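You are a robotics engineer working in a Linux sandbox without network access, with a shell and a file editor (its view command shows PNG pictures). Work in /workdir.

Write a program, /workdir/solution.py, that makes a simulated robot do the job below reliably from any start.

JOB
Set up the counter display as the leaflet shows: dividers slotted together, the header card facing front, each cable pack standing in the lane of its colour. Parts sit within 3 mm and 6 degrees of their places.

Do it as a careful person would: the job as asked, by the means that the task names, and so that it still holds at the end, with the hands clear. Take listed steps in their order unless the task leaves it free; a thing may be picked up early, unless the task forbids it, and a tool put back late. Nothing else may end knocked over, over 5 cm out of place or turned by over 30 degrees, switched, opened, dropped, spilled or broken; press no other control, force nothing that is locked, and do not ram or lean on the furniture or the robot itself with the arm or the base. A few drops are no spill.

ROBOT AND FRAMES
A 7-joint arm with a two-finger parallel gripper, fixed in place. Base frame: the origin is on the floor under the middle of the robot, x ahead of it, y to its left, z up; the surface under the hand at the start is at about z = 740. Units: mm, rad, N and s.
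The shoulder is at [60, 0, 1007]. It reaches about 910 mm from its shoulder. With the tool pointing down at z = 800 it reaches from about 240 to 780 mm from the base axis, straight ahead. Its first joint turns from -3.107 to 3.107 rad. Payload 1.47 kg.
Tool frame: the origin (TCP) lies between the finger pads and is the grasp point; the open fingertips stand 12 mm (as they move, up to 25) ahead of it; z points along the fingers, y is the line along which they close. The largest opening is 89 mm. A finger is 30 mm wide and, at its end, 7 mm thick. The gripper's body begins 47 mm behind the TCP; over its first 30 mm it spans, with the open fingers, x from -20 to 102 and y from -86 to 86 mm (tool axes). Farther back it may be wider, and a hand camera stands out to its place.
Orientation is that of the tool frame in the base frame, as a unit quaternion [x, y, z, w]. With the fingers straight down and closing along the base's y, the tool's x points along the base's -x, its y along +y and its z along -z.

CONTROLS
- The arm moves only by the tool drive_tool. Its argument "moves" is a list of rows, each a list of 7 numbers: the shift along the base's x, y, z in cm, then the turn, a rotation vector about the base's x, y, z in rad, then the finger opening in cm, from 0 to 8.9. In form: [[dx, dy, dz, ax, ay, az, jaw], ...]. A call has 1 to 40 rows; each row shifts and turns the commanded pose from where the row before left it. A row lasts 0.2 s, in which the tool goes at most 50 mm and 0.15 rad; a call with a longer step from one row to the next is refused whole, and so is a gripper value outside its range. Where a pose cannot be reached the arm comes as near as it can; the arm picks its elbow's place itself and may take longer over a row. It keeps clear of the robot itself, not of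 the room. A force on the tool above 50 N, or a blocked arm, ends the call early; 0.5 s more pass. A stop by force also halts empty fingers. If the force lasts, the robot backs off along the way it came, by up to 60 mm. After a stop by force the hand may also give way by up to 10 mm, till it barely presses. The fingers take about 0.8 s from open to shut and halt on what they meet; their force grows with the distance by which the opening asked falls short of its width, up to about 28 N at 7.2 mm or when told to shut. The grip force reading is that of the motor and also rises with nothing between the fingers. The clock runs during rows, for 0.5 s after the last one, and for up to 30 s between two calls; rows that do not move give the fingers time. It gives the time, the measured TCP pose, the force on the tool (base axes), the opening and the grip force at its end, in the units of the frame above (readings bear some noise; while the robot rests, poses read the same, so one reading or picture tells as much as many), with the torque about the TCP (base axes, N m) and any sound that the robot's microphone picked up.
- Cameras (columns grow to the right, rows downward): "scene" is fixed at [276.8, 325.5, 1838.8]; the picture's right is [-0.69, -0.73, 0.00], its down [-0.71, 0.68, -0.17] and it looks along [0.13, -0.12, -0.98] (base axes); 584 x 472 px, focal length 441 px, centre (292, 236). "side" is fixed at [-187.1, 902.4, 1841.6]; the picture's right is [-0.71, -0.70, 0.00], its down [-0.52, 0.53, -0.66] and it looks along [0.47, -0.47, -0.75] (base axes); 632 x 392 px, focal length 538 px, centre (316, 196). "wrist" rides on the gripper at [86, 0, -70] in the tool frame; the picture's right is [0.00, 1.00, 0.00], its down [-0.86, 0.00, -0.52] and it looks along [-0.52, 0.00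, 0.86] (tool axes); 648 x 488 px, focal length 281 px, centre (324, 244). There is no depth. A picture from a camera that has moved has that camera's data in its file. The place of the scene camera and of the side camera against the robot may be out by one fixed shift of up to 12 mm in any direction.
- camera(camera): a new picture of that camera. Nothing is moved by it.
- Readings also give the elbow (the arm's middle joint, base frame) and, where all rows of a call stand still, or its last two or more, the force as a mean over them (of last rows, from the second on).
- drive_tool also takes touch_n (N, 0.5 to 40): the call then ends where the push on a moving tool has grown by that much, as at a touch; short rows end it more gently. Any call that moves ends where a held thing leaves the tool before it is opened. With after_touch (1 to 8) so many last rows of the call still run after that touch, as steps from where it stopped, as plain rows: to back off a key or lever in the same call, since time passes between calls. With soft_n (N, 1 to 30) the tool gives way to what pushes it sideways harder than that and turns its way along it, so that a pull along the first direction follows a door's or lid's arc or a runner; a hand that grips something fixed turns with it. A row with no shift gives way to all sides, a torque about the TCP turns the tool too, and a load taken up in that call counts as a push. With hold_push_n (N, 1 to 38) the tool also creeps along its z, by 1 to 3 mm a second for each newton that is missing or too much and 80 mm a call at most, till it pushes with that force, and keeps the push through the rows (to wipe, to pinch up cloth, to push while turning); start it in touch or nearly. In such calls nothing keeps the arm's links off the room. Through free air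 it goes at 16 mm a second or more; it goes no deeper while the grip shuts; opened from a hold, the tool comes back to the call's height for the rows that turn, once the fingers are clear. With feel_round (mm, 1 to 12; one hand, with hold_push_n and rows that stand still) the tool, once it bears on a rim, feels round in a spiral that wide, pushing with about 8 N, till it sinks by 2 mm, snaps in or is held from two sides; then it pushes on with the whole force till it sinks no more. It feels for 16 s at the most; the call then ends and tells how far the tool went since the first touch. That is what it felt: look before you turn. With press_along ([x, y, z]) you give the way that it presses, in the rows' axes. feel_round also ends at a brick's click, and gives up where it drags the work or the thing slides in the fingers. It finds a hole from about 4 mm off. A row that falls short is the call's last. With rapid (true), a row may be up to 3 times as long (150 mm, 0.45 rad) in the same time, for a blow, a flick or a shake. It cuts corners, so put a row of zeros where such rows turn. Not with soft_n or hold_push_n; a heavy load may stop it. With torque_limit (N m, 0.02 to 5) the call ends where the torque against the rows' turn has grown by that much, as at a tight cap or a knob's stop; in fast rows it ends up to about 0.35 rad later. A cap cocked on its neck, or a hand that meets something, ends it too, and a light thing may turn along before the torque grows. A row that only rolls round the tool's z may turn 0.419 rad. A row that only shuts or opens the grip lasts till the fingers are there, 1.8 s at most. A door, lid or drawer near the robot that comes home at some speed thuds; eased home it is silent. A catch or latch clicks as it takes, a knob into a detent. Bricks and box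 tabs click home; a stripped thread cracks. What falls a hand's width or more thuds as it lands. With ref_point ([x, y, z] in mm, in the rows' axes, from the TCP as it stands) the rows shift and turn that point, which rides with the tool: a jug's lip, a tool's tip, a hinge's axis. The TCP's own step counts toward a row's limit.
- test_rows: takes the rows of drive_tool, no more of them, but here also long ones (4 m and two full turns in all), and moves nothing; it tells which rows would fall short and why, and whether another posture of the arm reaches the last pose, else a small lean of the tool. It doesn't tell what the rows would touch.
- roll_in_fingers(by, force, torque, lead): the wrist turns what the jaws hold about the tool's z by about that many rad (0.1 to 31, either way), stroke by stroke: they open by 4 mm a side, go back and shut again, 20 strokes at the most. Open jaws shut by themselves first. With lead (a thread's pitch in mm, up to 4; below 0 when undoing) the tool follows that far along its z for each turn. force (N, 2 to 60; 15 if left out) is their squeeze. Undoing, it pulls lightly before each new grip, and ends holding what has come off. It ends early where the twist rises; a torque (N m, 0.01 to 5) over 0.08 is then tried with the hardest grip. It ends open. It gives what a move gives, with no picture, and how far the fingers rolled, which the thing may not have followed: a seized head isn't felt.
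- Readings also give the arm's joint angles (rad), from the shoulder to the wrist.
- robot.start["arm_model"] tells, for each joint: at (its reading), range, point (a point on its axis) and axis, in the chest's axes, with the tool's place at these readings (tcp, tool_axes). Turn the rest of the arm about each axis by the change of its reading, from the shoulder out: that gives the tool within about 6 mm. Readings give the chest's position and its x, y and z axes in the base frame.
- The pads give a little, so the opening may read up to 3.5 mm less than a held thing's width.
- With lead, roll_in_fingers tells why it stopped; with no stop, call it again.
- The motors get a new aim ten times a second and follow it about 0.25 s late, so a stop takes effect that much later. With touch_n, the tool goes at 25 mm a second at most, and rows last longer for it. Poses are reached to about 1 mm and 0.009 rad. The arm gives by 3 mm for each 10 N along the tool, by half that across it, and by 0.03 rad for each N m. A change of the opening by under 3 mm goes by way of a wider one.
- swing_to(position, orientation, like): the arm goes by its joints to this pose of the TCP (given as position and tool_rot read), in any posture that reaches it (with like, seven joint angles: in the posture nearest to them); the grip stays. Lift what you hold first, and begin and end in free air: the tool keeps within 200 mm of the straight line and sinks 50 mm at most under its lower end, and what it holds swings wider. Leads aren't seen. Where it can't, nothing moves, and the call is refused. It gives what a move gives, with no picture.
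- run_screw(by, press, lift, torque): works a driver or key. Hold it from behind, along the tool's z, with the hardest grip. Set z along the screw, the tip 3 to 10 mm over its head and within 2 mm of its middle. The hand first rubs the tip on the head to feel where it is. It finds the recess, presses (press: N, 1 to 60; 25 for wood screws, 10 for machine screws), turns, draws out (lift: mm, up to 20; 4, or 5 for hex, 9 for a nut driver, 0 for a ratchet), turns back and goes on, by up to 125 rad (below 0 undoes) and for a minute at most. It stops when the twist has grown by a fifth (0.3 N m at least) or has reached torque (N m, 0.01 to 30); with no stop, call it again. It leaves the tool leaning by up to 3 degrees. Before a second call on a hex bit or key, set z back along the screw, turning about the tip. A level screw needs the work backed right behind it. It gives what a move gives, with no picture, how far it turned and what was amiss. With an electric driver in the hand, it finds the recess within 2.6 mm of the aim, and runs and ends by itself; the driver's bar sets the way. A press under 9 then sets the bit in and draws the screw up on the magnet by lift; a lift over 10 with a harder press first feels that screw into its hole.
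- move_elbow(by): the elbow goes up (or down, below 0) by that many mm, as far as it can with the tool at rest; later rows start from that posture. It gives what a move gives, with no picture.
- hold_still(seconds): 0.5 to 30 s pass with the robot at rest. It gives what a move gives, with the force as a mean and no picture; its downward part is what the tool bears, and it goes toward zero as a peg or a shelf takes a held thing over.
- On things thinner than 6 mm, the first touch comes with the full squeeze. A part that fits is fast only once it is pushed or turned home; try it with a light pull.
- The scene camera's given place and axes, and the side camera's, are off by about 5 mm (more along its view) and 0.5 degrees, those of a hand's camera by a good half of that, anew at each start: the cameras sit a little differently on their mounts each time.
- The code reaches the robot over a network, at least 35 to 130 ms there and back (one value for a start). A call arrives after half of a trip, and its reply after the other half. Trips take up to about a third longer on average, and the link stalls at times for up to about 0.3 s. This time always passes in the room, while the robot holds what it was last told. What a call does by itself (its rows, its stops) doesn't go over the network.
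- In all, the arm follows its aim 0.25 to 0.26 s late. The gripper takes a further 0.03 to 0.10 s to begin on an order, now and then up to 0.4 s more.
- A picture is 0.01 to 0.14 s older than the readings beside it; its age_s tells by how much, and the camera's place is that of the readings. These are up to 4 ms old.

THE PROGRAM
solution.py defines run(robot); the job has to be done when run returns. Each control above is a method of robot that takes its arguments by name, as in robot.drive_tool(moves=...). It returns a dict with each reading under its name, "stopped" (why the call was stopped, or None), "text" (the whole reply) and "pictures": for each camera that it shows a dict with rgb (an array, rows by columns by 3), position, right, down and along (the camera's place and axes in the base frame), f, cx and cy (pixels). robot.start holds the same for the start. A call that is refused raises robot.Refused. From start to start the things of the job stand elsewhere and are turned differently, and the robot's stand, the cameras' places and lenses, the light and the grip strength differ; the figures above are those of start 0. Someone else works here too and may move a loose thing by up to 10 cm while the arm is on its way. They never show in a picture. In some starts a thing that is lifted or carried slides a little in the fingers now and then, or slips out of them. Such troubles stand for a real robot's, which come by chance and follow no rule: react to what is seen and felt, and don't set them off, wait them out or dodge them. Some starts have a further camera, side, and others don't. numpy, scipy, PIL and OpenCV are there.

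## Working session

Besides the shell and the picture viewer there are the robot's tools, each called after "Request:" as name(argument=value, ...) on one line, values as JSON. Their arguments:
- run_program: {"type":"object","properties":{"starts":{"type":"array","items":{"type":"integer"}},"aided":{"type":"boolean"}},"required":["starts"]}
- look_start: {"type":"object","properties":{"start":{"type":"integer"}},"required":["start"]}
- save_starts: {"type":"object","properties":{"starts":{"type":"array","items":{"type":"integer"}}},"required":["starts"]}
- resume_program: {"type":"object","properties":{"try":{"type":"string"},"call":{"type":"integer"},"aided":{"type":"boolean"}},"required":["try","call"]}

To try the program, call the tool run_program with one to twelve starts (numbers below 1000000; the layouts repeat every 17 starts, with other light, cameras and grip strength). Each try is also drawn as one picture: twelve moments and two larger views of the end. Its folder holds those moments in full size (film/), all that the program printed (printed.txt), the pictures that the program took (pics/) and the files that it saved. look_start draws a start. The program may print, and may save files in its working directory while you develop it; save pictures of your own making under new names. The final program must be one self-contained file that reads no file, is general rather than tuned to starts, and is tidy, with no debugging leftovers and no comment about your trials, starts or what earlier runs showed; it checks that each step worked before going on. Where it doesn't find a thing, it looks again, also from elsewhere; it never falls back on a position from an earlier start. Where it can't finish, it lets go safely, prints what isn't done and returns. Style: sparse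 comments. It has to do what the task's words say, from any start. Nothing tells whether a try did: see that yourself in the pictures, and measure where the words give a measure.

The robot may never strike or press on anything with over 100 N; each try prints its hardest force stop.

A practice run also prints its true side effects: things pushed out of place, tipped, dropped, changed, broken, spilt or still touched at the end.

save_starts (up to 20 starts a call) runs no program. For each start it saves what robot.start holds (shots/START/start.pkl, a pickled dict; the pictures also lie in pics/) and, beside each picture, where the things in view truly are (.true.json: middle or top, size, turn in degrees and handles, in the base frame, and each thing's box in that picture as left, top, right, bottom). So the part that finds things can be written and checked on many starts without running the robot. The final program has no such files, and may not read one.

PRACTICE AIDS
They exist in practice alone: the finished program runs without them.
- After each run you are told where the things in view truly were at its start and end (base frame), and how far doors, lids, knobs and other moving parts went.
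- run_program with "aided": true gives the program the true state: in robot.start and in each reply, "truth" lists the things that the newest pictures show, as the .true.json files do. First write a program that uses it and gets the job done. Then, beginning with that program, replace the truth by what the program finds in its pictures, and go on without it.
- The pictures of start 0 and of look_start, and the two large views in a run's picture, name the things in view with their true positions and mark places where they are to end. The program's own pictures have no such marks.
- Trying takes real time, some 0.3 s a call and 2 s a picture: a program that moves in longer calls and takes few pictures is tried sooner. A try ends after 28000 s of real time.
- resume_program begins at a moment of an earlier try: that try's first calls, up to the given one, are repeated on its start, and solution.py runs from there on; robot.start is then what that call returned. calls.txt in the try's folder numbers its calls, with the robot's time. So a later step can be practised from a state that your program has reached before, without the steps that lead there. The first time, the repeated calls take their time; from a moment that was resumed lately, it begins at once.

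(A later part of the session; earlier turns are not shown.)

```bash
cd /workdir && ls && wc -l dev/p*.py dev/z_debug.py
```

```text
build.sh
dev
dev_013
dev_015
mont.py
pics
runs
shots
solution.py
start0
  125 dev/p1_base.py
  121 dev/p2_things.py
  453 dev/p3_sight.py
  189 dev/p4_arm.py
  228 dev/p5_plan.py
  383 dev/p6_job.py
   86 dev/z_debug.py
 1585 total
```

```bash
cd /workdir && cat dev/p1_base.py dev/p2_things.py
```

```text
"""Sets up the counter display: dividers, header card, back row of packs, front row."""
import itertools
from contextlib import suppress
from dataclasses import dataclass, replace
from functools import cache

import cv2
import numpy as np
from scipy.ndimage import map_coordinates
from scipy.optimize import least_squares, linear_sum_assignment
from scipy.spatial.transform import Rotation

rad = np.radians
TABLE = 740.0
SHOULDER = np.array([60.0, 0.0, 1007.0])
UP = np.array([0.0, 0.0, 1.0])


class Trouble(Exception):
    """A step did not go as planned."""


# Geometry: poses are 4 x 4 matrices, in mm.

def frame(at=(0, 0, 0), turn=(0, 0, 0)):
    T = np.eye(4)
    T[:3, :3] = cv2.Rodrigues(np.array(turn, float))[0]
    T[:3, 3] = at
    return T


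def upright(x, y, z, yaw=0.0):
    return frame((x, y, z), (0, 0, yaw))


HALF_TURN = upright(0, 0, 0, np.pi)


def inv(T):
    out = np.eye(4)
    out[:3, :3] = T[:3, :3].T
    out[:3, 3] = -T[:3, 3] @ T[:3, :3]
    return out


def apply(T, points):
    return np.asarray(points, float) @ T[:3, :3].T + T[:3, 3]


def shifted(T, by):
    return frame(by) @ T


def turn_of(T):
    return Rotation.from_matrix(T[:3, :3]).as_rotvec()


def twist(T):
    return np.concatenate([T[:3, 3], turn_of(T)])


def between(a, b, share):
    return shifted(a, share * (b[:3, 3] - a[:3, 3])) @ frame(turn=share * turn_of(inv(a) @ b))


def wrap(angle, period=2 * np.pi):
    return (angle + period / 2) % period - period / 2


def azimuth(p):
    return np.arctan2(p[1] - SHOULDER[1], p[0] - SHOULDER[0])


def radius(p):
    return np.hypot(p[0] - SHOULDER[0], p[1] - SHOULDER[1])


def polar(r, angle, z):
    return np.array([SHOULDER[0] + r * np.cos(angle), SHOULDER[1] + r * np.sin(angle), z])


def hand(at, heading, tilt=0.0):
    """Tool pose: camera side toward `heading`, fingers swung that way by `tilt`."""
    return upright(*at, heading) @ frame(turn=(0, -tilt, 0)) @ frame(turn=(np.pi, 0, 0))


def heading_of(T):
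    return np.arctan2(T[0, 1], -T[1, 1])


def corners(box):
    return np.array(list(itertools.product(*np.transpose(box))))


def edge_points(boxes, spacing):
    """Points along all edges of some boxes, with the edges' directions."""
    points, ways = [], []
    for box in boxes:
        for axis in range(3):
            length = box[1][axis] - box[0][axis]
            count = max(1, round(length / spacing))
            steps = np.outer((np.arange(count) + 0.5) * length / count, np.eye(3)[axis])
            for corner in corners(box):
                if corner[axis] == box[0][axis] and length > 1:
                    points.append(corner + steps)
                    ways.append(np.tile(np.eye(3)[axis], (count, 1)))
    return np.vstack(points), np.vstack(ways)


def first_hit(boxes, pose, origin, rays):
    """How far along each ray the boxes begin (inf for a miss)."""
    origin = apply(inv(pose), origin)
    rays = (rays @ pose[:3, :3])[..., None, :] + 1e-12
    a, b = (boxes[:, 0] - origin) / rays, (boxes[:, 1] - origin) / rays
    enter, leave = np.minimum(a, b).max(-1), np.maximum(a, b).min(-1)
    return np.where((enter <= leave) & (leave > 0), enter, np.inf).min(-1)


def gap(boxes, pose, points):
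    """Least distance from some points to the boxes; below zero inside them."""
    local = apply(inv(pose), points)[:, None]
    out = np.maximum(boxes[:, 0] - local, local - boxes[:, 1])
    return (np.linalg.norm(np.maximum(out, 0), axis=-1) + np.minimum(out.max(-1), 0)).min()


# The things: x runs along each, -y is its front, the origin is the middle of its foot.

def block(x, y, z):
    return np.transpose([v if np.iterable(v) else (-v, v) for v in (x, y, z)])


def grid(*axes):
    return np.array(list(itertools.product(*axes)), float)


@dataclass(eq=False)
class Kind:
    """A shape made of boxes.

    Upright, its outline is used above `clear_above`; with a printed `face`, that alone is used.
    `marks` are points off its paint, which tell its top from its foot.
    """
    name: str
    boxes: np.ndarray
    size: tuple
    foot: float
    face: np.ndarray = None
    clear_above: float = -1.0
    marks: np.ndarray = None

    def __post_init__(self):
        self.boxes = np.array(self.boxes, float)
        self.skin = self.boxes if self.face is None else self.face[None]
        self.points, self.ways = edge_points(self.skin, 3.0)
        self.hull = np.vstack([edge_points(self.boxes, 6.0)[0], *map(corners, self.boxes)])
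        self.pivot = frame((0, 0, self.size[2] / 2))

    def lowest(self, pose):
        return apply(pose, self.hull)[:, 2].min()


def divider(name, length, slots):
    return Kind(name, [block(length / 2, 1.5, (0, 52))], (length, 3, 52), 4, clear_above=10, marks=slots)


STAND = Kind("stand", [block(123.5, 49.9, (0, 4)), block(123.5, (-50, -47), (0, 45.2)),
                       block((-123.5, -120.5), (-50, 49.85), (0, 45.2)), block((120.5, 123.5), (-50, 49.85), (0, 45.2)),
                       block(123.5, (39, 42), (0, 45.2)), block(123.5, (47, 49.85), (0, 56.4))],
             (247, 100, 45), 0, clear_above=30)
LONG = divider("long divider", 239, grid((-60, 0, 60), [0], range(30, 51, 2)))
SHORT = divider("short divider", 83, grid([0], [0], range(2, 23)))
CARD = Kind("header card", [block(119.5, 1.5, (0, 175))], (239, 3, 175), 4,
            face=block(118.8, (-1.5, -1.4), (0, 175)), marks=grid(range(-110, 111, 10), [-1.5], (135, 150)))
LABEL = Kind("label", [block(25.6, 0.05, (13.3, 37.2))], (51, 0, 37), 0, face=block(25.6, 0.05, (13.3, 37.2)))
PACK = Kind("cable pack", [block(23.65, 14.7, (0.2, 79.1)), block(19.9, 1.1, (79.1, 101.7))], (48, 30, 102), 0)
HOLDER = Kind("holder", [block(110, 15, (-4, 36))], (220, 30, 40), 4)
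RACK = Kind("rack", [block(110, 66, (-4, 20))], (220, 132, 24), 4)
LEAFLET = Kind("leaflet", [block(210, (z / 2 - 97, 97), (z, z + 38)) for z in range(0, 265, 38)], (420, 194, 265), 0)
PARTS = (LONG, SHORT, CARD, PACK)
RESTS = {LONG: RACK, SHORT: RACK, CARD: HOLDER}
GROOVES = {RACK: (-50, 0, 50), HOLDER: (0,)}
COLOURS = ("red", "yellow", "blue", "orange")
FLOOR, FRONT, MIDLINE, CARD_SLOT = 4.0, -50.4, -4.0, 44.3
CROSSINGS, LANES, ROWS = (0, -60, 60), (-90, -30, 30, 90), (18.0, -26.0)


@dataclass(eq=False)
class Thing:
    kind: Kind
    paint: str
    pose: np.ndarray
    riders: tuple = ()
    checked: bool = False

    def move(self, pose):
        for rider in self.riders:
            rider.pose = pose @ inv(self.pose) @ rider.pose
        self.pose = pose

    @property
    def middle(self):
        return (self.pose @ self.kind.pivot)[:3, 3]

    @property
    def hull(self):
        return apply(self.pose, self.kind.hull)

    @property
    def standing(self):
        return self.pose[2, 2] > np.cos(rad(4))

    @property
    def front(self):
        """The heading that its front faces."""
        return np.arctan2(-self.pose[1, 1], -self.pose[0, 1])

    def gap(self, points):
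        return gap(self.kind.boxes, self.pose, points)

    def __str__(self):
        return f"{self.paint} {self.kind.name}" if self.kind is PACK else self.kind.name


OPEN = 88.9


def tip_ahead(opening):
    """How far the fingertips stand ahead of the TCP."""
    return np.sqrt(55.0 ** 2 - (opening / 2 - 9.0) ** 2) - 30.0


def finger_boxes(opening):
    h, tip = opening / 2, tip_ahead(opening)
    right = np.array([block(15, (h, h + 7), (tip - 36, tip)), block(9, (h, h + 13), (tip - 40, tip - 9)),
                      block(13, (h + 3, h + 20), (tip - 54, tip - 38)),
                      block(13, (0.7 * h + 5, h + 32), (tip - 64, tip - 50)),
                      block(13, (0.4 * h + 5, h + 48), (-75, tip - 62))])
    return np.vstack([right, np.sort(right * (1, -1, 1), axis=1)])


def hand_boxes(opening):
    body = [block((-20, 45), 52, (-150, -47)), block((-50, 0), 40, (-120, -78)),
            block((40, 105), 25, (-100, -53)), block(45, 45, (-250, -150))]
    return np.vstack([finger_boxes(opening), body])
```

```bash
cd /workdir && cat dev/p4_arm.py dev/p5_plan.py
```

```text
# Motion: the empty hand swings by the joints at a safe height; parts are carried low, in short hops.

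CRUISE = 1075.0


def stretch(T):
    """Shoulder-to-wrist distance that a tool pose needs; the arm has 648 mm."""
    r = apply(T, (0, 0, -247)) - SHOULDER
    along = r @ T[:3, 2]
    return np.hypot(along, np.linalg.norm(r - along * T[:3, 2]) - 76)


def outward(T):
    angle = azimuth(T[:3, 3])
    return np.array([np.cos(angle), np.sin(angle), 0])


def cramp(T):
    """How far the wrist is inside the circle where the elbow swings out behind the robot."""
    return max(290 - radius(apply(T, (0, 0, -247))), 0)


def within_reach(T):
    while stretch(T) > 625 and radius(T[:3, 3]) > 300:
        T = shifted(T, -5 * outward(T))
    return shifted(T, cramp(T) * outward(T))


def way_up(T, height=CRUISE):
    """Poses from T to a height: straight up as far as the arm easily goes, then aslant."""
    while T[2, 3] < min(height, CRUISE - min(2 * cramp(T), 90)) and stretch(shifted(T, 5 * UP)) < 643:
        T = shifted(T, 5 * UP)
    return [T, within_reach(shifted(T, max(height - T[2, 3], 0) * UP))]


def way_out(T):
    """The direction in which the hand leaves a part: upward between the pads, and back if it lies low."""
    way = UP - T[2, 1] * T[:3, 1] - max(1 + 2.4 * T[2, 2], 0) * T[:3, 2]
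    return way / np.linalg.norm(way)


class Chain:
    """The arm's kinematics, to choose postures with the elbow up and the joints off their ends."""

    def __init__(self, start, tool):
        model, chest = start["arm_model"], np.eye(4)
        chest[:3] = np.transpose([*start["chest axes"], start["chest position"]])
        self.tool, self.at, self.range = tool, np.array(model["at"]), np.transpose(model["range"])
        self.points, self.axes = apply(chest, model["point"]), np.array(model["axis"]) @ chest[:3, :3].T

    def links(self, joints):
        moves = [frame(point, axis * angle) @ frame(-point)
                 for point, axis, angle in zip(self.points, self.axes, joints - self.at)]
        return list(itertools.accumulate(moves, np.matmul))

    def forward(self, joints):
        return self.links(joints)[-1] @ self.tool

    def posture(self, goal):
        def errors(q):
            strain = np.maximum(np.abs(q - self.range.mean(0)) - np.ptp(self.range, axis=0) / 2 + 0.4, 0)
            return np.concatenate([twist(inv(goal) @ self.forward(q)) * (1, 1, 1, 300, 300, 300),
                                   (q[2], 0.3 * q[4]), 6 * strain])
        angle = azimuth(apply(goal, (0, 0, -200)))
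        guess = (angle, 0.1, 0, 1.7, 0, 1.3, np.clip(wrap(angle - heading_of(goal)), -2.8, 2.8))
        return least_squares(errors, guess, ftol=1e-4, max_nfev=60).x

    def forearm(self, goal):
        """Points along the forearm's middle with the tool at a pose; None if no sound posture has it there."""
        joints = self.posture(goal)
        links = self.links(joints)
        if (np.abs(twist(inv(goal) @ links[-1] @ self.tool) * (1, 1, 1, 300, 300, 300)).max() > 3
                or (np.abs(joints - self.range.mean(0)) > np.ptp(self.range, axis=0) / 2 - 0.12).any()):
            return None
        return np.linspace(*(apply(links[k], self.points[k]) for k in (3, 5)), 8)


class Arm:
    """`pose` is where the tool is, `aim` where it was last sent."""

    def __init__(self, robot):
        self.robot = robot
        self.take(robot.start)
        self.chain = Chain(robot.start, self.pose)
        self.aim, self.jaw = self.pose, OPEN

    def take(self, reply):
        self.pose = frame(reply["position"], Rotation.from_quat(reply["tool_rot"]).as_rotvec())
        self.force, self.torque = np.array(reply["contact_force"]), np.array(reply["wrist_torque"])
        self.opening, self.joints = reply["grip_width"], np.array(reply["joint angles"])
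        self.stopped = reply["stopped"]
        if self.stopped and "left the tool" in self.stopped:
            self.aim = self.pose
            raise Trouble("the part slipped out")
        return not self.stopped

    def line(self, *goals, step=35.0, **options):
        """Straight moves through some poses; tells whether they ran to their end."""
        poses = [self.aim]
        for goal in goals:
            start, move = poses[-1], twist(inv(poses[-1]) @ goal)
            count = int(np.ceil(max(np.linalg.norm(move[:3]) / step, np.linalg.norm(move[3:]) / 0.1) - 1e-6))
            poses += [between(start, goal, (k + 1) / count) for k in range(count)]
        rows = [[*map(float, (b - a)[:3, 3] / 10), *map(float, turn_of(b @ inv(a))), self.jaw / 10]
                for a, b in zip(poses, poses[1:])]
        self.aim = poses[-1]
        for first in range(0, len(rows), 40):
            if not self.take(self.robot.drive_tool(moves=rows[first:first + 40], **options)):
                self.aim = self.pose
                return False
        if np.linalg.norm((self.pose - self.aim)[:3, 3]) > 8:
            self.aim = self.pose
            return False
        return True

    def glide(self, *goals, step=35.0):
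        """Straight moves through free air; where the joints run out high up, it swings the rest."""
        if not self.line(*goals, step=step):
            if self.stopped or self.pose[2, 3] < TABLE + 220:
                raise Trouble(f"the arm did not get there ({self.stopped or 'out of reach'})")
            self.swing(self.hops(goals[-1], 0.3))

    def hops(self, goal, stride, settle=None):
        """Poses with postures along the joints' way to a goal; `settle` sets the height of those between."""
        def not_lower(T):
            return shifted(T, max(min(goal[2, 3], self.pose[2, 3]) - T[2, 3], 0) * UP)

        end = self.chain.posture(goal)
        count = int(np.abs((end - self.joints) * (1, 1, 0.7, 1, 0.5, 1, 0.22)).max() // stride) + 1
        passed = np.linspace(self.joints, end, count + 1)[1:-1]
        return [((settle or not_lower)(self.chain.forward(joints)), joints) for joints in passed] + [(goal, end)]

    def swing(self, hops):
        for pose, joints in hops:
            try:
                went = self.take(self.robot.swing_to(
                    position=pose[:3, 3].tolist(), orientation=Rotation.from_matrix(pose[:3, :3]).as_quat().tolist(),
                    like=np.clip(joints, *self.chain.range).tolist()))
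            except self.robot.Refused:
                went = self.line(pose)
            self.aim = pose if went else self.pose
            if not went:
                raise Trouble(f"the arm did not get there ({self.stopped or 'out of reach'})")

    def rise(self):
        if self.aim[2, 3] < CRUISE - 6:
            self.glide(*way_up(self.aim))

    def go(self, goal):
        """To any pose, by way of the safe height."""
        self.rise()
        above, gate = way_up(goal)
        self.swing(self.hops(gate, 1.3))
        self.glide(above, goal)

    def nudge(self, goal, gain, **options):
        """Moves by what the readings lack to a goal: fully in height, by a share otherwise."""
        turned = frame(turn=gain * turn_of(goal @ inv(self.pose))) @ self.aim
        turned[:3, 3] = self.aim[:3, 3] + (goal - self.pose)[:3, 3] * (gain, gain, 1)
        return self.line(turned, **options)

    def trim(self, goal, points, within):
        """Nudges the tool till these points of it are where they would be at the goal."""
        for _ in range(5):
            if np.abs(apply(self.pose, points) - apply(goal, points))[:, :2].max() < within:
                break
            if not self.nudge(goal, 0.8, step=3, touch_n=4):
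                break

    def feel_down(self, goal, stride, force, torque):
        """Comes straight down to a pose in short moves; tells whether nothing bore on the tool."""
        rest = self.force, self.torque
        for height in np.arange((self.pose - goal)[2, 3] - stride, -stride, -stride):
            went = self.nudge(shifted(goal, max(height, 0) * UP), 0.5, step=1.5, touch_n=12 if stride < 4 else force)
            if not went or (self.force - rest[0])[2] > force or np.linalg.norm(self.torque - rest[1]) > torque:
                return False
        return True

    def feel_round(self):
        """Bears lightly on a rim and feels round for the opening in it."""
        still = [[0, 0, 0, 0, 0, 0, self.jaw / 10]] * 2
        self.take(self.robot.drive_tool(moves=still, hold_push_n=5, feel_round=4, press_along=[0, 0, -1]))
        self.aim = self.pose

    def grip(self, opening):
        self.jaw = float(opening)
        self.take(self.robot.drive_tool(moves=[[0, 0, 0, 0, 0, 0, self.jaw / 10]]))


# Planning: which part to take, how to hold it and which way round to set it down.

@dataclass(eq=False)
class Place:
    """Where a part is to go: in the frame of the stand or of a rest, or, with no base, on the table."""
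    name: str
    kind: Kind
    paint: str
    base: Thing
    seat: np.ndarray
    cost: float = 0.0
    part: Thing = None

    def seats(self):
        return [self.seat] if self.kind is CARD else [self.seat, self.seat @ HALF_TURN]

    def pose(self, seat):
        return self.base.pose @ seat if self.base else seat

    def holds(self, part):
        """Whether a part sits here within the job's limits, with a margin."""
        errors = [twist(inv(self.pose(seat) @ self.kind.pivot) @ part.pose @ self.kind.pivot) for seat in self.seats()]
        return self.takes(part) and any(np.linalg.norm(e[:3]) < 2.7 and np.linalg.norm(e[3:]) < rad(5) for e in errors)

    def takes(self, part):
        return (part.kind, part.paint) == (self.kind, self.paint)


@dataclass(eq=False)
class Grip:
    """A way to hold a part: the tool's pose in its frame, its width there and the openings to come and leave with."""
    tool: np.ndarray
    width: float
    jaws: tuple
    cost: float
    by_edges: bool = False


@dataclass(eq=False)
class Plan:
    place: Place
    part: Thing
    grip: Grip
    seat: np.ndarray
    early: float = 0.0

    @property
    def pick(self):
        return self.part.pose @ self.grip.tool

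    @property
    def goal(self):
        return self.place.pose(self.seat)

    @property
    def drop(self):
        return shifted(self.goal @ self.grip.tool, self.early * UP)


def plate_grip(kind, tilt):
    """Tool pose on a plate's top edge, with the pads' hold above its middle so that it hangs level."""
    depth = {LONG: 23, SHORT: 19, CARD: 30}[kind]
    T = hand((0, 0, 0), 0, tilt)
    if kind is not CARD:
        depth = min(depth * np.cos(tilt) ** 0.5, 28 - 15 * abs(np.sin(tilt)))
    touching = apply(T, grid(range(-14, 15, 2), [0], range(-35, 0, 2)))
    off = touching[touching[:, 2] < depth, 0].mean()
    return shifted(T, (-off, 0, kind.size[2] - depth)) @ frame((0, 0, -tip_ahead(3)))


def both_ways(grips):
    return grips + [replace(grip, tool=HALF_TURN @ grip.tool) for grip in grips]


def top_grips(kind):
    """Grips from above, with which a part goes into the stand: a pack by its tab, a plate by its faces."""
    if kind is PACK:
        return both_ways([
            Grip(hand((0, 0, 82 + 15 * abs(np.sin(tilt))), -np.pi / 2, tilt) @ frame((0, 0, -tip_ahead(40))),
                 40, (jaw, 46), 12 * abs(tilt - rad(-11)) + (52 - jaw) / 3)
            for tilt in rad([-11, 0, -20, 12, 24]) for jaw in (52, 46)])
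    best = rad(20 if kind is LONG else 10)
    return both_ways([Grip(plate_grip(kind, tilt), 3, (16, 10), 10 * abs(tilt - best))
                      for tilt in rad(np.arange(10, 66, 5))])


def any_grips(kind):
    """Grips from all sides, to move a part that has fallen or stands badly."""
    if kind is PACK:
        return [Grip(hand((0, 0, height), heading, tilt) @ frame((0, 0, depth - tip_ahead(width))),
                     width, (width + room, width + 10), (10 - depth) / 3 + (14 - room) / 3 + abs(height - 50) / 8)
                for heading, width in zip(rad([0, 90, 180, 270]), (30, 48, 30, 48))
                for tilt in rad(range(-165, 181, 15))
                for height, depth, room in grid((50, 70, 28, 8), (10, 2, -5), (14, 7))]
    length, _, height = kind.size
    grips = []
    for quarter, (along, across) in enumerate([(length, height), (height, length)] * 2):
        edge = kind.pivot @ frame(turn=(0, quarter * np.pi / 2, 0)) @ frame((0, 0, across / 2 - height))
        grips += [Grip(edge @ shifted(plate_grip(kind, tilt), (off, 0, 0)), 3, (16, 10), abs(off) / 15 + 2 * abs(tilt))
                  for tilt in rad(range(-60, 61, 15)) for off in np.linspace(-1, 1, 5) * (along / 2 - 14)]
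    if kind is not CARD:
        grips += [Grip(frame((off, 0, height / 2), (np.pi / 2, 0, 0)) @ upright(0, 0, 1.5 - tip_ahead(height), roll),
                       height, (height + 7, height + 8), 3 + abs(off) / 15, True)
                  for roll in (0, np.pi) for off in np.linspace(-1, 1, 5) * min(length / 2 - 15, 70)]
    return both_ways(grips)


def release_height(place, grip):
    """A short divider is let go early, before the fingers meet the long one."""
    if place.kind is not SHORT or not place.base or place.base.kind is not STAND:
        return 0.0
    points = apply(grip.tool, edge_points(finger_boxes(3)[:1], 1.0)[0])
    return max(SHORT.size[2] + 2 - points[np.abs(points[:, 0]) < 3.5, 2].min(initial=np.inf), 0)


def awkwardness(tool):
    """A cost for poses near the end of the arm's reach or leaning away from it; inf if beyond."""
    reach = max(stretch(tool), stretch(shifted(tool, 60 * UP)))
    if reach > 641 or tool[2, 2] > 0.1 or np.linalg.norm(apply(tool, (0, 0, -247)) - SHOULDER) < 225:
        return np.inf
    lean = max(-tool[:3, 2] @ outward(tool), 0)
    roll = abs(wrap(azimuth(tool[:3, 3]) - heading_of(tool)))
    return max(reach - 615, 0) / 12 + cramp(tool) / 15 + 6 * lean + 0.3 * roll + 4 * max(tool[2, 2] + 0.7, 0)


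def crowding(tool, opening, things):
    """A cost for small gaps between the hand and its surroundings as it comes to a pose; inf if it hits."""
    boxes = hand_boxes(opening)
    outer = apply(tool, np.vstack([*map(corners, boxes)]))
    rooms = [outer[:, 2].min() - TABLE]
    steps = [way_out(tool) * back + UP * up for back, up in ((0, 0), (10, 0), (25, 0), (45, 0), (45, 25), (45, 65), (45, 110))]
    for thing in things:
        if rooms[-1] < -1:
            break
        local = apply(inv(tool), np.vstack([thing.hull - step for step in steps]))
        local = local[(np.abs(local[:, :2]) < 125).all(1) & (local[:, 2] < 45)]
        if len(local):
            rooms.append(min(gap(boxes, np.eye(4), local), thing.gap(outer)))
    return np.inf if min(rooms) < -1 else 0.15 * (np.maximum(8 - np.array(rooms), 0) ** 2).sum()


def choose(places, parts, grips, things, chain, failed):
    """The best way to bring one of the parts to one of the places, or None; it shuns tool poses that failed."""
    def unease(tool):
        errors = [twist(inv(pose) @ tool) / (12, 12, 12, 0.3, 0.3, 0.3) for pose in failed]
        return awkwardness(tool) + sum(6 * np.exp(-error @ error) for error in errors)

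    @cache
    def picking(part, grip):
        return crowding(part.pose @ grip.tool, grip.jaws[0], things)

    def arm_clear(tool):
        forearm = chain.forearm(tool)
        return forearm is not None and min(forearm[:, 2].min() - TABLE, *(t.gap(forearm) for t in things)) > 62

    @cache
    def reaches(part, grip):
        return arm_clear(part.pose @ grip.tool)

    options = []
    for part, grip in itertools.product(parts, grips):
        cost = grip.cost + unease(part.pose @ grip.tool)
        if cost < np.inf and picking(part, grip) < np.inf:
            plans = [Plan(place, part, grip, seat, release_height(place, grip))
                     for place in places if place.takes(part) for seat in place.seats()]
            options += [(cost + picking(part, grip) + plan.place.cost + unease(plan.drop), plan) for plan in plans]
    best, least = None, np.inf
    for cost, plan in sorted(options, key=lambda option: option[0]):
        if cost < least and reaches(plan.part, plan.grip):
            others = [thing for thing in things if thing is not plan.part]
            cost += crowding(plan.drop, plan.grip.jaws[1], others + [replace(plan.part, pose=plan.goal)])
            if cost < least and arm_clear(plan.drop):
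                best, least = plan, cost
    return best


def perches(part, things, table):
    """Lists of places to set a part down for a new grip; each list is nearer to upright than the next."""
    kind, others = part.kind, [thing for thing in things if thing is not part and thing.kind is not LABEL]

    def laid(*turn):
        T = frame(turn=turn) @ inv(kind.pivot)
        return shifted(T, -kind.lowest(T) * UP)

    def free(base, seats):
        places = [Place("aside", kind, part.paint, base, seat) for seat in seats]
        for place in places:
            pose = place.pose(place.seat)
            room = min(thing.gap(apply(pose, kind.hull)) for thing in others if thing is not base)
            place.cost = np.inf if room < 8 else 30 / room + (np.linalg.norm(pose[:3, 3] - part.middle) + radius(pose[:3, 3])) / 100
        return [place for place in places if place.cost < np.inf]

    def on_table(attitudes, yaws):
        spots, size = [], max(kind.size) / 2
        for spot in sorted(table_points(table, 8, size + 25), key=lambda spot: np.linalg.norm(spot - part.middle)):
            if (330 < radius(spot) < 660 and len(spots) < 16 and all(np.linalg.norm(spot - other) > 70 for other in spots)
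                    and min(thing.gap(spot[None]) for thing in others) > size + 10):
                spots.append(spot)
        return free(None, [upright(*spot, azimuth(spot) + yaw) @ T for spot in spots for yaw in yaws for T in attitudes])

    def in_grooves(attitudes):
        rest = next(thing for thing in things if thing.kind is RESTS[kind])
        ends = [max(rest.kind.size[0] / 2 - apply(T, kind.hull)[:, 0].max(), 0) for T in attitudes]
        return free(rest, [shifted(T, (x, y, 0)) for T, end in zip(attitudes, ends) for y in GROOVES[rest.kind]
                           for x in np.unique(np.linspace(-end, end, 5))])

    flat, on_side = upright(0, 0, 0, -np.pi / 2) @ laid(np.pi / 2, 0, 0), laid(0, -np.pi / 2, 0)
    if kind is PACK:
        yield on_table([np.eye(4)], rad(range(0, 180, 30)))
        yield on_table([flat, on_side], rad([-45, 0, 45]))
    else:
        yield in_grooves([np.eye(4)])
        yield in_grooves([on_side, HALF_TURN @ on_side])
        yield on_table([flat], rad([-45, 0, 45, 90]))


def steps(stand, lanes):
    """The leaflet's steps, each a list of places."""
    def place(name, kind, paint, x, y, yaw=0.0):
        return Place(name, kind, paint, stand, upright(x, y, FLOOR, yaw))

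    return [[place("long divider", LONG, "white", 0, MIDLINE)],
            [place(f"short divider at {x} mm", SHORT, "white", x, MIDLINE, np.pi / 2) for x in CROSSINGS],
            [place("header card", CARD, "green", 0, CARD_SLOT)],
            *([place(f"{colour} pack, {row} row", PACK, colour, x, y) for x, colour in zip(LANES, lanes)]
              for row, y in zip(("back", "front"), ROWS))]
```

```bash
cd /workdir && cat dev/p6_job.py
```

```text
# The job.

NEEDED = [(RACK, "wood", 1), (LONG, "white", 1), (SHORT, "white", 3), (CARD, "green", 1),
          *((PACK, colour, 2) for colour in COLOURS)]
SWEEPS = [(540, 90, range(-50, 101, 25)), (370, -90, range(85, -66, -25)),
          (440, 90, range(-62, 100, 25)), (620, -90, range(88, -63, -25))]
LOOKOUT, ALL_ROUND = 965.0, rad([-135, -45, 45, 135])
HOVER, ENTERED, SEATED = 72.0, 32.0, 15.0
FEELERS = [(0, 0), (0, 0), (0, 0), (1.2, 0), (-1.2, 0), (0, 1.2), (0, -1.2), (2.2, 0), (-2.2, 0), (0, 0)]


class Job:
    def __init__(self, robot):
        self.robot, self.arm = robot, Arm(robot)
        self.lens = Lens(robot.start["pictures"]["wrist"], self.arm.pose)
        self.stand = self.table = self.plan = self.hold = None
        self.things, self.lost, self.steps, self.failed = [], [], [], []

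    @property
    def places(self):
        return [place for step in self.steps for place in step]

    @property
    def loose(self):
        placed = [place.part for place in self.places]
        return [thing for thing in self.things if thing.kind in PARTS and thing not in placed]

    def assign(self, place, part):
        self.stand.riders = [rider for rider in self.stand.riders if rider is not place.part] + [part] * bool(part)
        place.part = part

    # Looking

    def look(self):
        picture = self.robot.camera(camera="wrist")["pictures"]["wrist"]
        return View(picture, self.arm.pose, self.arm.opening, self.lens)

    def look_from(self, pose):
        while crowding(within_reach(pose), OPEN, self.things) == np.inf:
            pose = shifted(pose, 30 * UP)
        self.arm.jaw = OPEN
        self.arm.go(within_reach(pose))
        return self.look()

    def tour(self, poses):
        """Views from those of some poses that the arm gets to."""
        views = []
        for pose in poses:
            with suppress(Trouble):
                views.append(self.look_from(pose))
        return views or [self.look()]

    def sweep(self, r, turn, angles):
        return self.tour(self.lens.aimed(polar(r, a, TABLE), a + rad(turn), rad(25), 460) for a in rad(angles))

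    def look_around(self, target, headings, height=LOOKOUT):
        distance = (height - self.lens.aimed(target, 0, 0, 1)[2, 3]) / self.lens.mount[2, 2]
        rolls = np.clip(np.sort(wrap(azimuth(target) - headings)), -2.8, 2.8)
        return self.tour(self.lens.aimed(target, azimuth(target) - roll, 0, distance) for roll in rolls)

    def take_stock(self):
        """Sweeps the table till the stand and all parts are found."""
        views = []
        for sweep in SWEEPS:
            views += self.sweep(*sweep)
            if not self.stand:
                self.lens.set_balance(views)
                self.find_stand(views)
            if self.stand and sweep is not SWEEPS[0] and self.find_parts(views):
                self.table = bare_table(views, self.things)
                self.things += leaflets(self.table, self.things)
                return
        raise Trouble("not all parts were found" if self.stand else "the stand was not found")

    def find_stand(self, views):
        """The stand is the dark box with four coloured labels; it also serves to calibrate the camera."""
        for _, box in search(views, STAND, "dark", []):
            close = self.look_around(box.middle, box.front + rad([0, 90, 180, 270])) if radius(box.middle) > 280 else []
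            for pose in (box.pose, box.pose @ HALF_TURN) if close else ():
                stand = replace(box, pose=pose)
                calibrate(self.lens, close, stand)
                lanes, clearness = read_labels(close, stand.pose)
                if clearness > 0.15:
                    stand.riders = [Thing(LABEL, c, stand.pose @ frame((x, FRONT, 0))) for x, c in zip(LANES, lanes)]
                    calibrate(self.lens, close + views, stand)
                    self.stand, self.things, self.steps = stand, [stand, *stand.riders], steps(stand, lanes)
                    return
                self.lens.mount = self.lens.given

    def find_parts(self, views):
        """Adds the parts that are not known yet; tells whether all are now."""
        complete = True
        for kind, paint, count in NEEDED:
            missing = count - sum((t.kind, t.paint) == (kind, paint) for t in self.things)
            if missing:
                found = [thing for score, thing in search(views, kind, paint, self.things) if score > 0.13][:missing]
                self.things += found + [Thing(HOLDER, "wood", card.pose) for card in found if kind is CARD]
                complete &= len(found) == missing
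        return complete

    def follow_stand(self, views):
        """Keeps up with small shifts of the stand; tells whether it is still seen there."""
        pose, share = fit(views, self.stand, self.things, ON_TABLE)
        if share > 0.3:
            self.stand.move(pose)
        return share > 0.3

    def find_stand_again(self):
        old = self.stand.pose
        views = self.look_around(self.stand.middle, azimuth(old[:3, 3]) + ALL_ROUND, CRUISE)
        for sweep in SWEEPS:
            for _, pose in [(0, old), *sightings(views, STAND, "dark", [])]:
                for turn in (np.eye(4), HALF_TURN):
                    self.stand.move(pose @ turn)
                    self.stand.move(fit(views, self.stand, self.things, ON_TABLE, (14, 8))[0])
                    if read_labels(views, self.stand.pose)[1] > 0.15 and self.follow_stand(views):
                        return
            self.stand.move(old)
            views += self.sweep(*sweep)
        raise Trouble("the stand was not found again")

    def find_again(self, part, views):
        """Finds a part that has fallen or been moved: in these views or in sweeps, then from close by."""
        for sweep in SWEEPS:
            part.pose, score = locate(views, part, self.things, self.table)
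            if score > 0.2:
                height = part.hull[:, 2].max() + 60
                close = self.look_around(part.middle, azimuth(part.middle) + ALL_ROUND, max(height, LOOKOUT))
                part.pose, score = locate(close, part, self.things, self.table, 50)
                if score > 0.4:
                    part.checked = True
                    self.lost.remove(part)
                    self.things.append(part)
                    return
            views = views + self.sweep(*sweep)
        raise Trouble(f"the {part} was not found again")

    def lose(self, part):
        self.things.remove(part)
        self.lost.append(part)

    def review(self, spot):
        """Looks round a spot and finds again whatever is no longer where it was."""
        views = self.look_around(spot * (1, 1, 0) + TABLE * UP, azimuth(spot) + ALL_ROUND, CRUISE - 40)
        if np.linalg.norm((self.stand.middle - spot)[:2]) < 220 and not self.follow_stand(views):
            self.find_stand_again()
        for part in self.loose:
            if np.linalg.norm((part.middle - spot)[:2]) < 220:
                pose, share = measure(views, part, self.things)
                part.checked = share > 0.45
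                if part.checked:
                    part.pose = pose
                else:
                    self.lose(part)
        for part in sorted(self.lost, key=lambda part: -part.kind.size[0]):
            self.find_again(part, views)

    # Handling

    def approach(self, plan):
        """Measures a standing part from close by, with the hand above it."""
        part = plan.part
        side = -part.pose[:3, 1]
        if part.kind is not CARD and side @ outward(part.pose) > 0:
            side = -side
        aside = {PACK: 0, CARD: 60}.get(part.kind, 40)
        view = self.look_from(shifted(plan.pick, 80 * UP + aside * side))
        pose, share = measure([view], part, self.things)
        if share > 0.5:
            part.pose = pose
        elif not part.checked:
            raise Trouble(f"the {part} is not where it was")
        part.checked = False

    def grasp(self, plan):
        arm, part, grip = self.arm, plan.part, plan.grip
        way = way_out(plan.pick)
        self.failed.append(plan.pick)
        if part.standing and plan.place.base is self.stand:
            self.approach(plan)
            arm.jaw = grip.jaws[0]
            arm.glide(shifted(plan.pick, 70 * way), shifted(plan.pick, 40 * way), step=15)
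        else:
            arm.jaw = grip.jaws[0]
            arm.go(shifted(plan.pick, 45 * way))
            arm.trim(shifted(plan.pick, 45 * way), [(0, 0, 25)], 0.8)
        stop = shifted(plan.pick, 7 * way * grip.by_edges)
        if not arm.line(stop, step=5, touch_n=4):
            raise Trouble(f"the hand met something on its way to the {part}")
        arm.trim(stop, [(0, 0, 25)], 0.8)
        if grip.by_edges:
            arm.line(shifted(arm.aim, -9 * way), step=0.6, touch_n=3)
        arm.grip(max(grip.width - 12, 0))
        if not max(0.5 * grip.width, grip.width - 5) < arm.opening < grip.width + 2:
            arm.grip(grip.jaws[0])
            raise Trouble(f"the {part} was not gripped")
        # The pads square the part up and centre it; in their plane it stays as it was.
        off = twist(inv(arm.pose) @ plan.pick) * (1, 0, not grip.by_edges, 0, not grip.by_edges, 0)
        self.plan, self.hold = plan, frame(off[:3], off[3:]) @ inv(grip.tool)
        self.failed.pop()

    def carry(self, goal):
        """Takes the held part above a tool pose, no higher than it needs to clear what is in the way."""
        arm, part = self.arm, self.plan.part
        arm.glide(shifted(arm.aim, 30 * UP), step=8)
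        points = np.vstack([apply(self.hold, part.kind.hull), *map(corners, hand_boxes(arm.opening))])

        def raised(T):
            return within_reach(shifted(T, (level - apply(T, points)[:, 2].min()) * UP))

        for level in TABLE + np.array([80, 130, 205, 285]):
            first, hops = raised(arm.aim), arm.hops(raised(goal), 0.3, raised)
            route = [first] + [pose for pose, _ in hops]
            swept = np.vstack([apply(between(a, b, share), points)
                               for a, b in zip(route, route[1:]) for share in (0, 0.25, 0.5, 0.75, 1)])
            if min(thing.gap(swept) for thing in self.things if thing is not part) > 18:
                break
        arm.glide(way_up(arm.aim, first[2, 3])[0], first, step=16)
        arm.swing(hops)

    def take_aim(self, plan):
        """Sees how the part hangs and where the stand is; gives the tool pose that seats the part."""
        if plan.place.base is self.stand:
            view, part = self.look(), replace(plan.part, pose=self.arm.pose @ self.hold)
            others = [thing for thing in self.things if thing is not plan.part] + [part]
            if part.kind is PACK:
                starts = [shifted(part.pose, -slid * UP) for slid in (0, 5, 10, 15)]
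                pose, share = fit_from([view], part, [], (0.7, 2, 4, 0.05, 0.01, 0.03), starts)
                if share > 0.3:
                    part.pose, self.hold = pose, inv(self.arm.pose) @ pose
            elif part.kind is not CARD:
                # A held divider lies in the tool's middle plane, so any offset seen is the camera's.
                pose, share = fit([view], part, others, (0, 0.5, 0, 0, 0, 0), (4, 2, 2))
                if share > 0.5:
                    self.lens.mount = shifted(self.lens.mount, (part.pose - pose)[:3, 3] @ self.arm.pose[:3, :3])
            pose, share = fit([view], self.stand, others, ON_TABLE)
            if share < 0.2:
                raise Trouble("the stand is not where it was")
            self.stand.move(pose)
        return plan.goal @ inv(self.hold)

    def set_down(self, plan):
        arm, kind, base = self.arm, plan.part.kind, plan.place.base
        half = kind.size[0] / 2
        stride, force, torque = (20, 3, 1) if kind is PACK else (2.5, 4, 0.2)
        ahead = -45 * self.stand.pose[:3, 1] * (kind is PACK and base is self.stand)
        self.carry(shifted(plan.goal @ inv(self.hold), ahead))
        goal = self.take_aim(plan)
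        arm.glide(way_up(goal, arm.aim[2, 3])[0], shifted(goal, HOVER * UP), step=16)
        along = 0.0
        for across, turn in FEELERS:
            goal = self.take_aim(plan) @ self.hold @ upright(along, across, 0, turn / half) @ inv(self.hold)
            arm.trim(shifted(goal, HOVER * UP), apply(self.hold, [(-half, 0, 0), (half, 0, 0)]), 0.5)
            if arm.feel_down(shifted(goal, ENTERED * UP), stride, force, torque):
                arm.line(shifted(arm.aim, ((plan.early or -4) - ENTERED) * UP), step=1.2, touch_n=5)
            if base and base.kind in GROOVES and (arm.pose - goal)[2, 3] > SEATED:
                arm.feel_round()
            if (arm.pose - goal)[2, 3] < max(plan.early + 2.5, SEATED):
                plan.part.pose = plan.goal
                return self.release()
            along += 0.8 * np.clip(arm.torque @ (goal @ self.hold)[:3, 1] / 0.15, -1, 1) * (base is self.stand)
            arm.glide(shifted(arm.aim, (HOVER - (arm.pose - goal)[2, 3]) * UP), step=8)
        raise Trouble(f"the {plan.part} does not go in")

    def release(self):
        jaw, self.plan = self.plan.grip.jaws[1], None
        self.arm.grip(jaw)
        self.arm.glide(shifted(self.arm.aim, 40 * way_out(self.arm.aim)), step=8)
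        self.arm.rise()

    def choose(self, places, parts, grips):
        return choose(places, parts, grips, self.things, self.arm.chain, self.failed)

    def set_aside(self, part):
        """Moves a part to where it can be gripped better, and as near to upright as one grip allows."""
        grips = any_grips(part.kind)
        for places in perches(part, self.things, self.table):
            if plan := self.choose(places, [part], grips):
                self.grasp(plan)
                self.failed.append(plan.drop)
                self.set_down(plan)
                self.failed.pop()
                self.review(part.middle)
                return True
        return False

    def bring(self, places):
        """One move toward filling these places; parts that lie astray on the stand go first."""
        for place, part in itertools.product(places, self.loose):
            if place.holds(part):
                return self.assign(place, part)
        astray = [part for part in self.loose
                  if (np.abs(apply(inv(self.stand.pose), part.hull)[:, :2]) < (122, 48)).all(1).any()]
        wanted = [part for part in self.loose if any(place.takes(part) for place in places)]
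        for parts in (astray, wanted):
            plan = self.choose(places, [part for part in parts if part in wanted], top_grips(places[0].kind))
            if plan:
                self.grasp(plan)
                self.set_down(plan)
                return self.assign(plan.place, plan.part)
            if any(self.set_aside(part) for part in parts):
                return
        near = [part for part in self.loose if part not in wanted and min(part.gap(t.hull) for t in wanted) < 40]
        if not any(self.set_aside(part) for part in near):
            raise Trouble(f"the hand cannot get at the {wanted[0]}")

    def inspect(self, places):
        """Looks at the parts in these places and reopens those that are off."""
        dividers = places[0].paint == "white"
        headings = self.stand.front + rad([-40, 140 if dividers else 40])
        views = self.look_around(self.stand.middle + 35 * UP, headings, LOOKOUT + 15)
        if not self.follow_stand(views):
            raise Trouble("the stand is not where it was")
        for place in places:
            part = place.part
            slack = (2, 2, 0, 0.03 * (part.kind is CARD), 0, 0.03)
            pose, share = fit(views, part, self.things, slack)
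            if share < 0.5:
                starts = [shifted(part.pose, high * UP) for high in (5, 15, 25, 35)]
                raised, better = fit_from(views, part, self.things, (2, 2, 3, 0.03, 0.03, 0.03), starts)
                pose, share = (raised, better) if better > share + 0.15 else (pose, share)
            part.pose = pose
            if share < 0.25 or not place.holds(part):
                self.assign(place, None)
            if share < 0.25:
                self.lose(part)
        if self.lost:
            raise Trouble(f"the {self.lost[0]} is not in its place")

    def withdraw(self):
        """Puts back what the hand holds and lifts it clear."""
        arm, plan = self.arm, self.plan
        if plan:
            part = plan.part
            try:
                arm.grip(arm.jaw)
                if arm.opening > arm.jaw + 1.5:
                    rest = next((t for t in self.things if t.kind in GROOVES and t.gap(part.hull) < -5), None)
                    origin = Place("back", part.kind, part.paint, rest, inv(rest.pose) @ part.pose if rest else part.pose)
                    return self.set_down(Plan(origin, part, plan.grip, origin.seat))
            except Trouble:
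                arm.line(shifted(arm.aim, (TABLE - arm.aim[2, 3]) * UP * (arm.opening > arm.jaw + 1.5)), step=4, touch_n=4)
            self.lose(part)
            self.release()
        arm.rise()

    def fill(self, steps):
        """Does the last of these steps, and what has come undone of the others."""
        shown = [place for step in steps for place in step if (place.paint == "white") == (steps[-1][0].paint == "white")]
        spot = None
        for _ in range(10):
            try:
                if spot is not None:
                    self.withdraw()
                    self.review(spot)
                spot = None
                for step in steps:
                    for _ in range(len(step) + 6):
                        if empty := [place for place in step if not place.part]:
                            self.bring(empty)
                    if not all(place.part for place in step):
                        raise Trouble("moving the parts did not help")
                self.inspect(shown)
                if all(place.part for place in shown):
                    return
            except Trouble as why:
                print(f"Trying again: {why}.")
                spot = self.arm.pose[:3, 3]
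        raise Trouble("a step would not work")


def run(robot):
    job = Job(robot)
    try:
        job.take_stock()
        for count in range(len(job.steps)):
            job.fill(job.steps[:count + 1])
    except Trouble as why:
        print(f"Stopped: {why}.")
        with suppress(Trouble):
            job.withdraw()
    undone = [place.name for place in job.places if not place.part] if job.steps else ["everything"]
    print(f"Not done: {'; '.join(undone)}." if undone else "The display is set up.")
```

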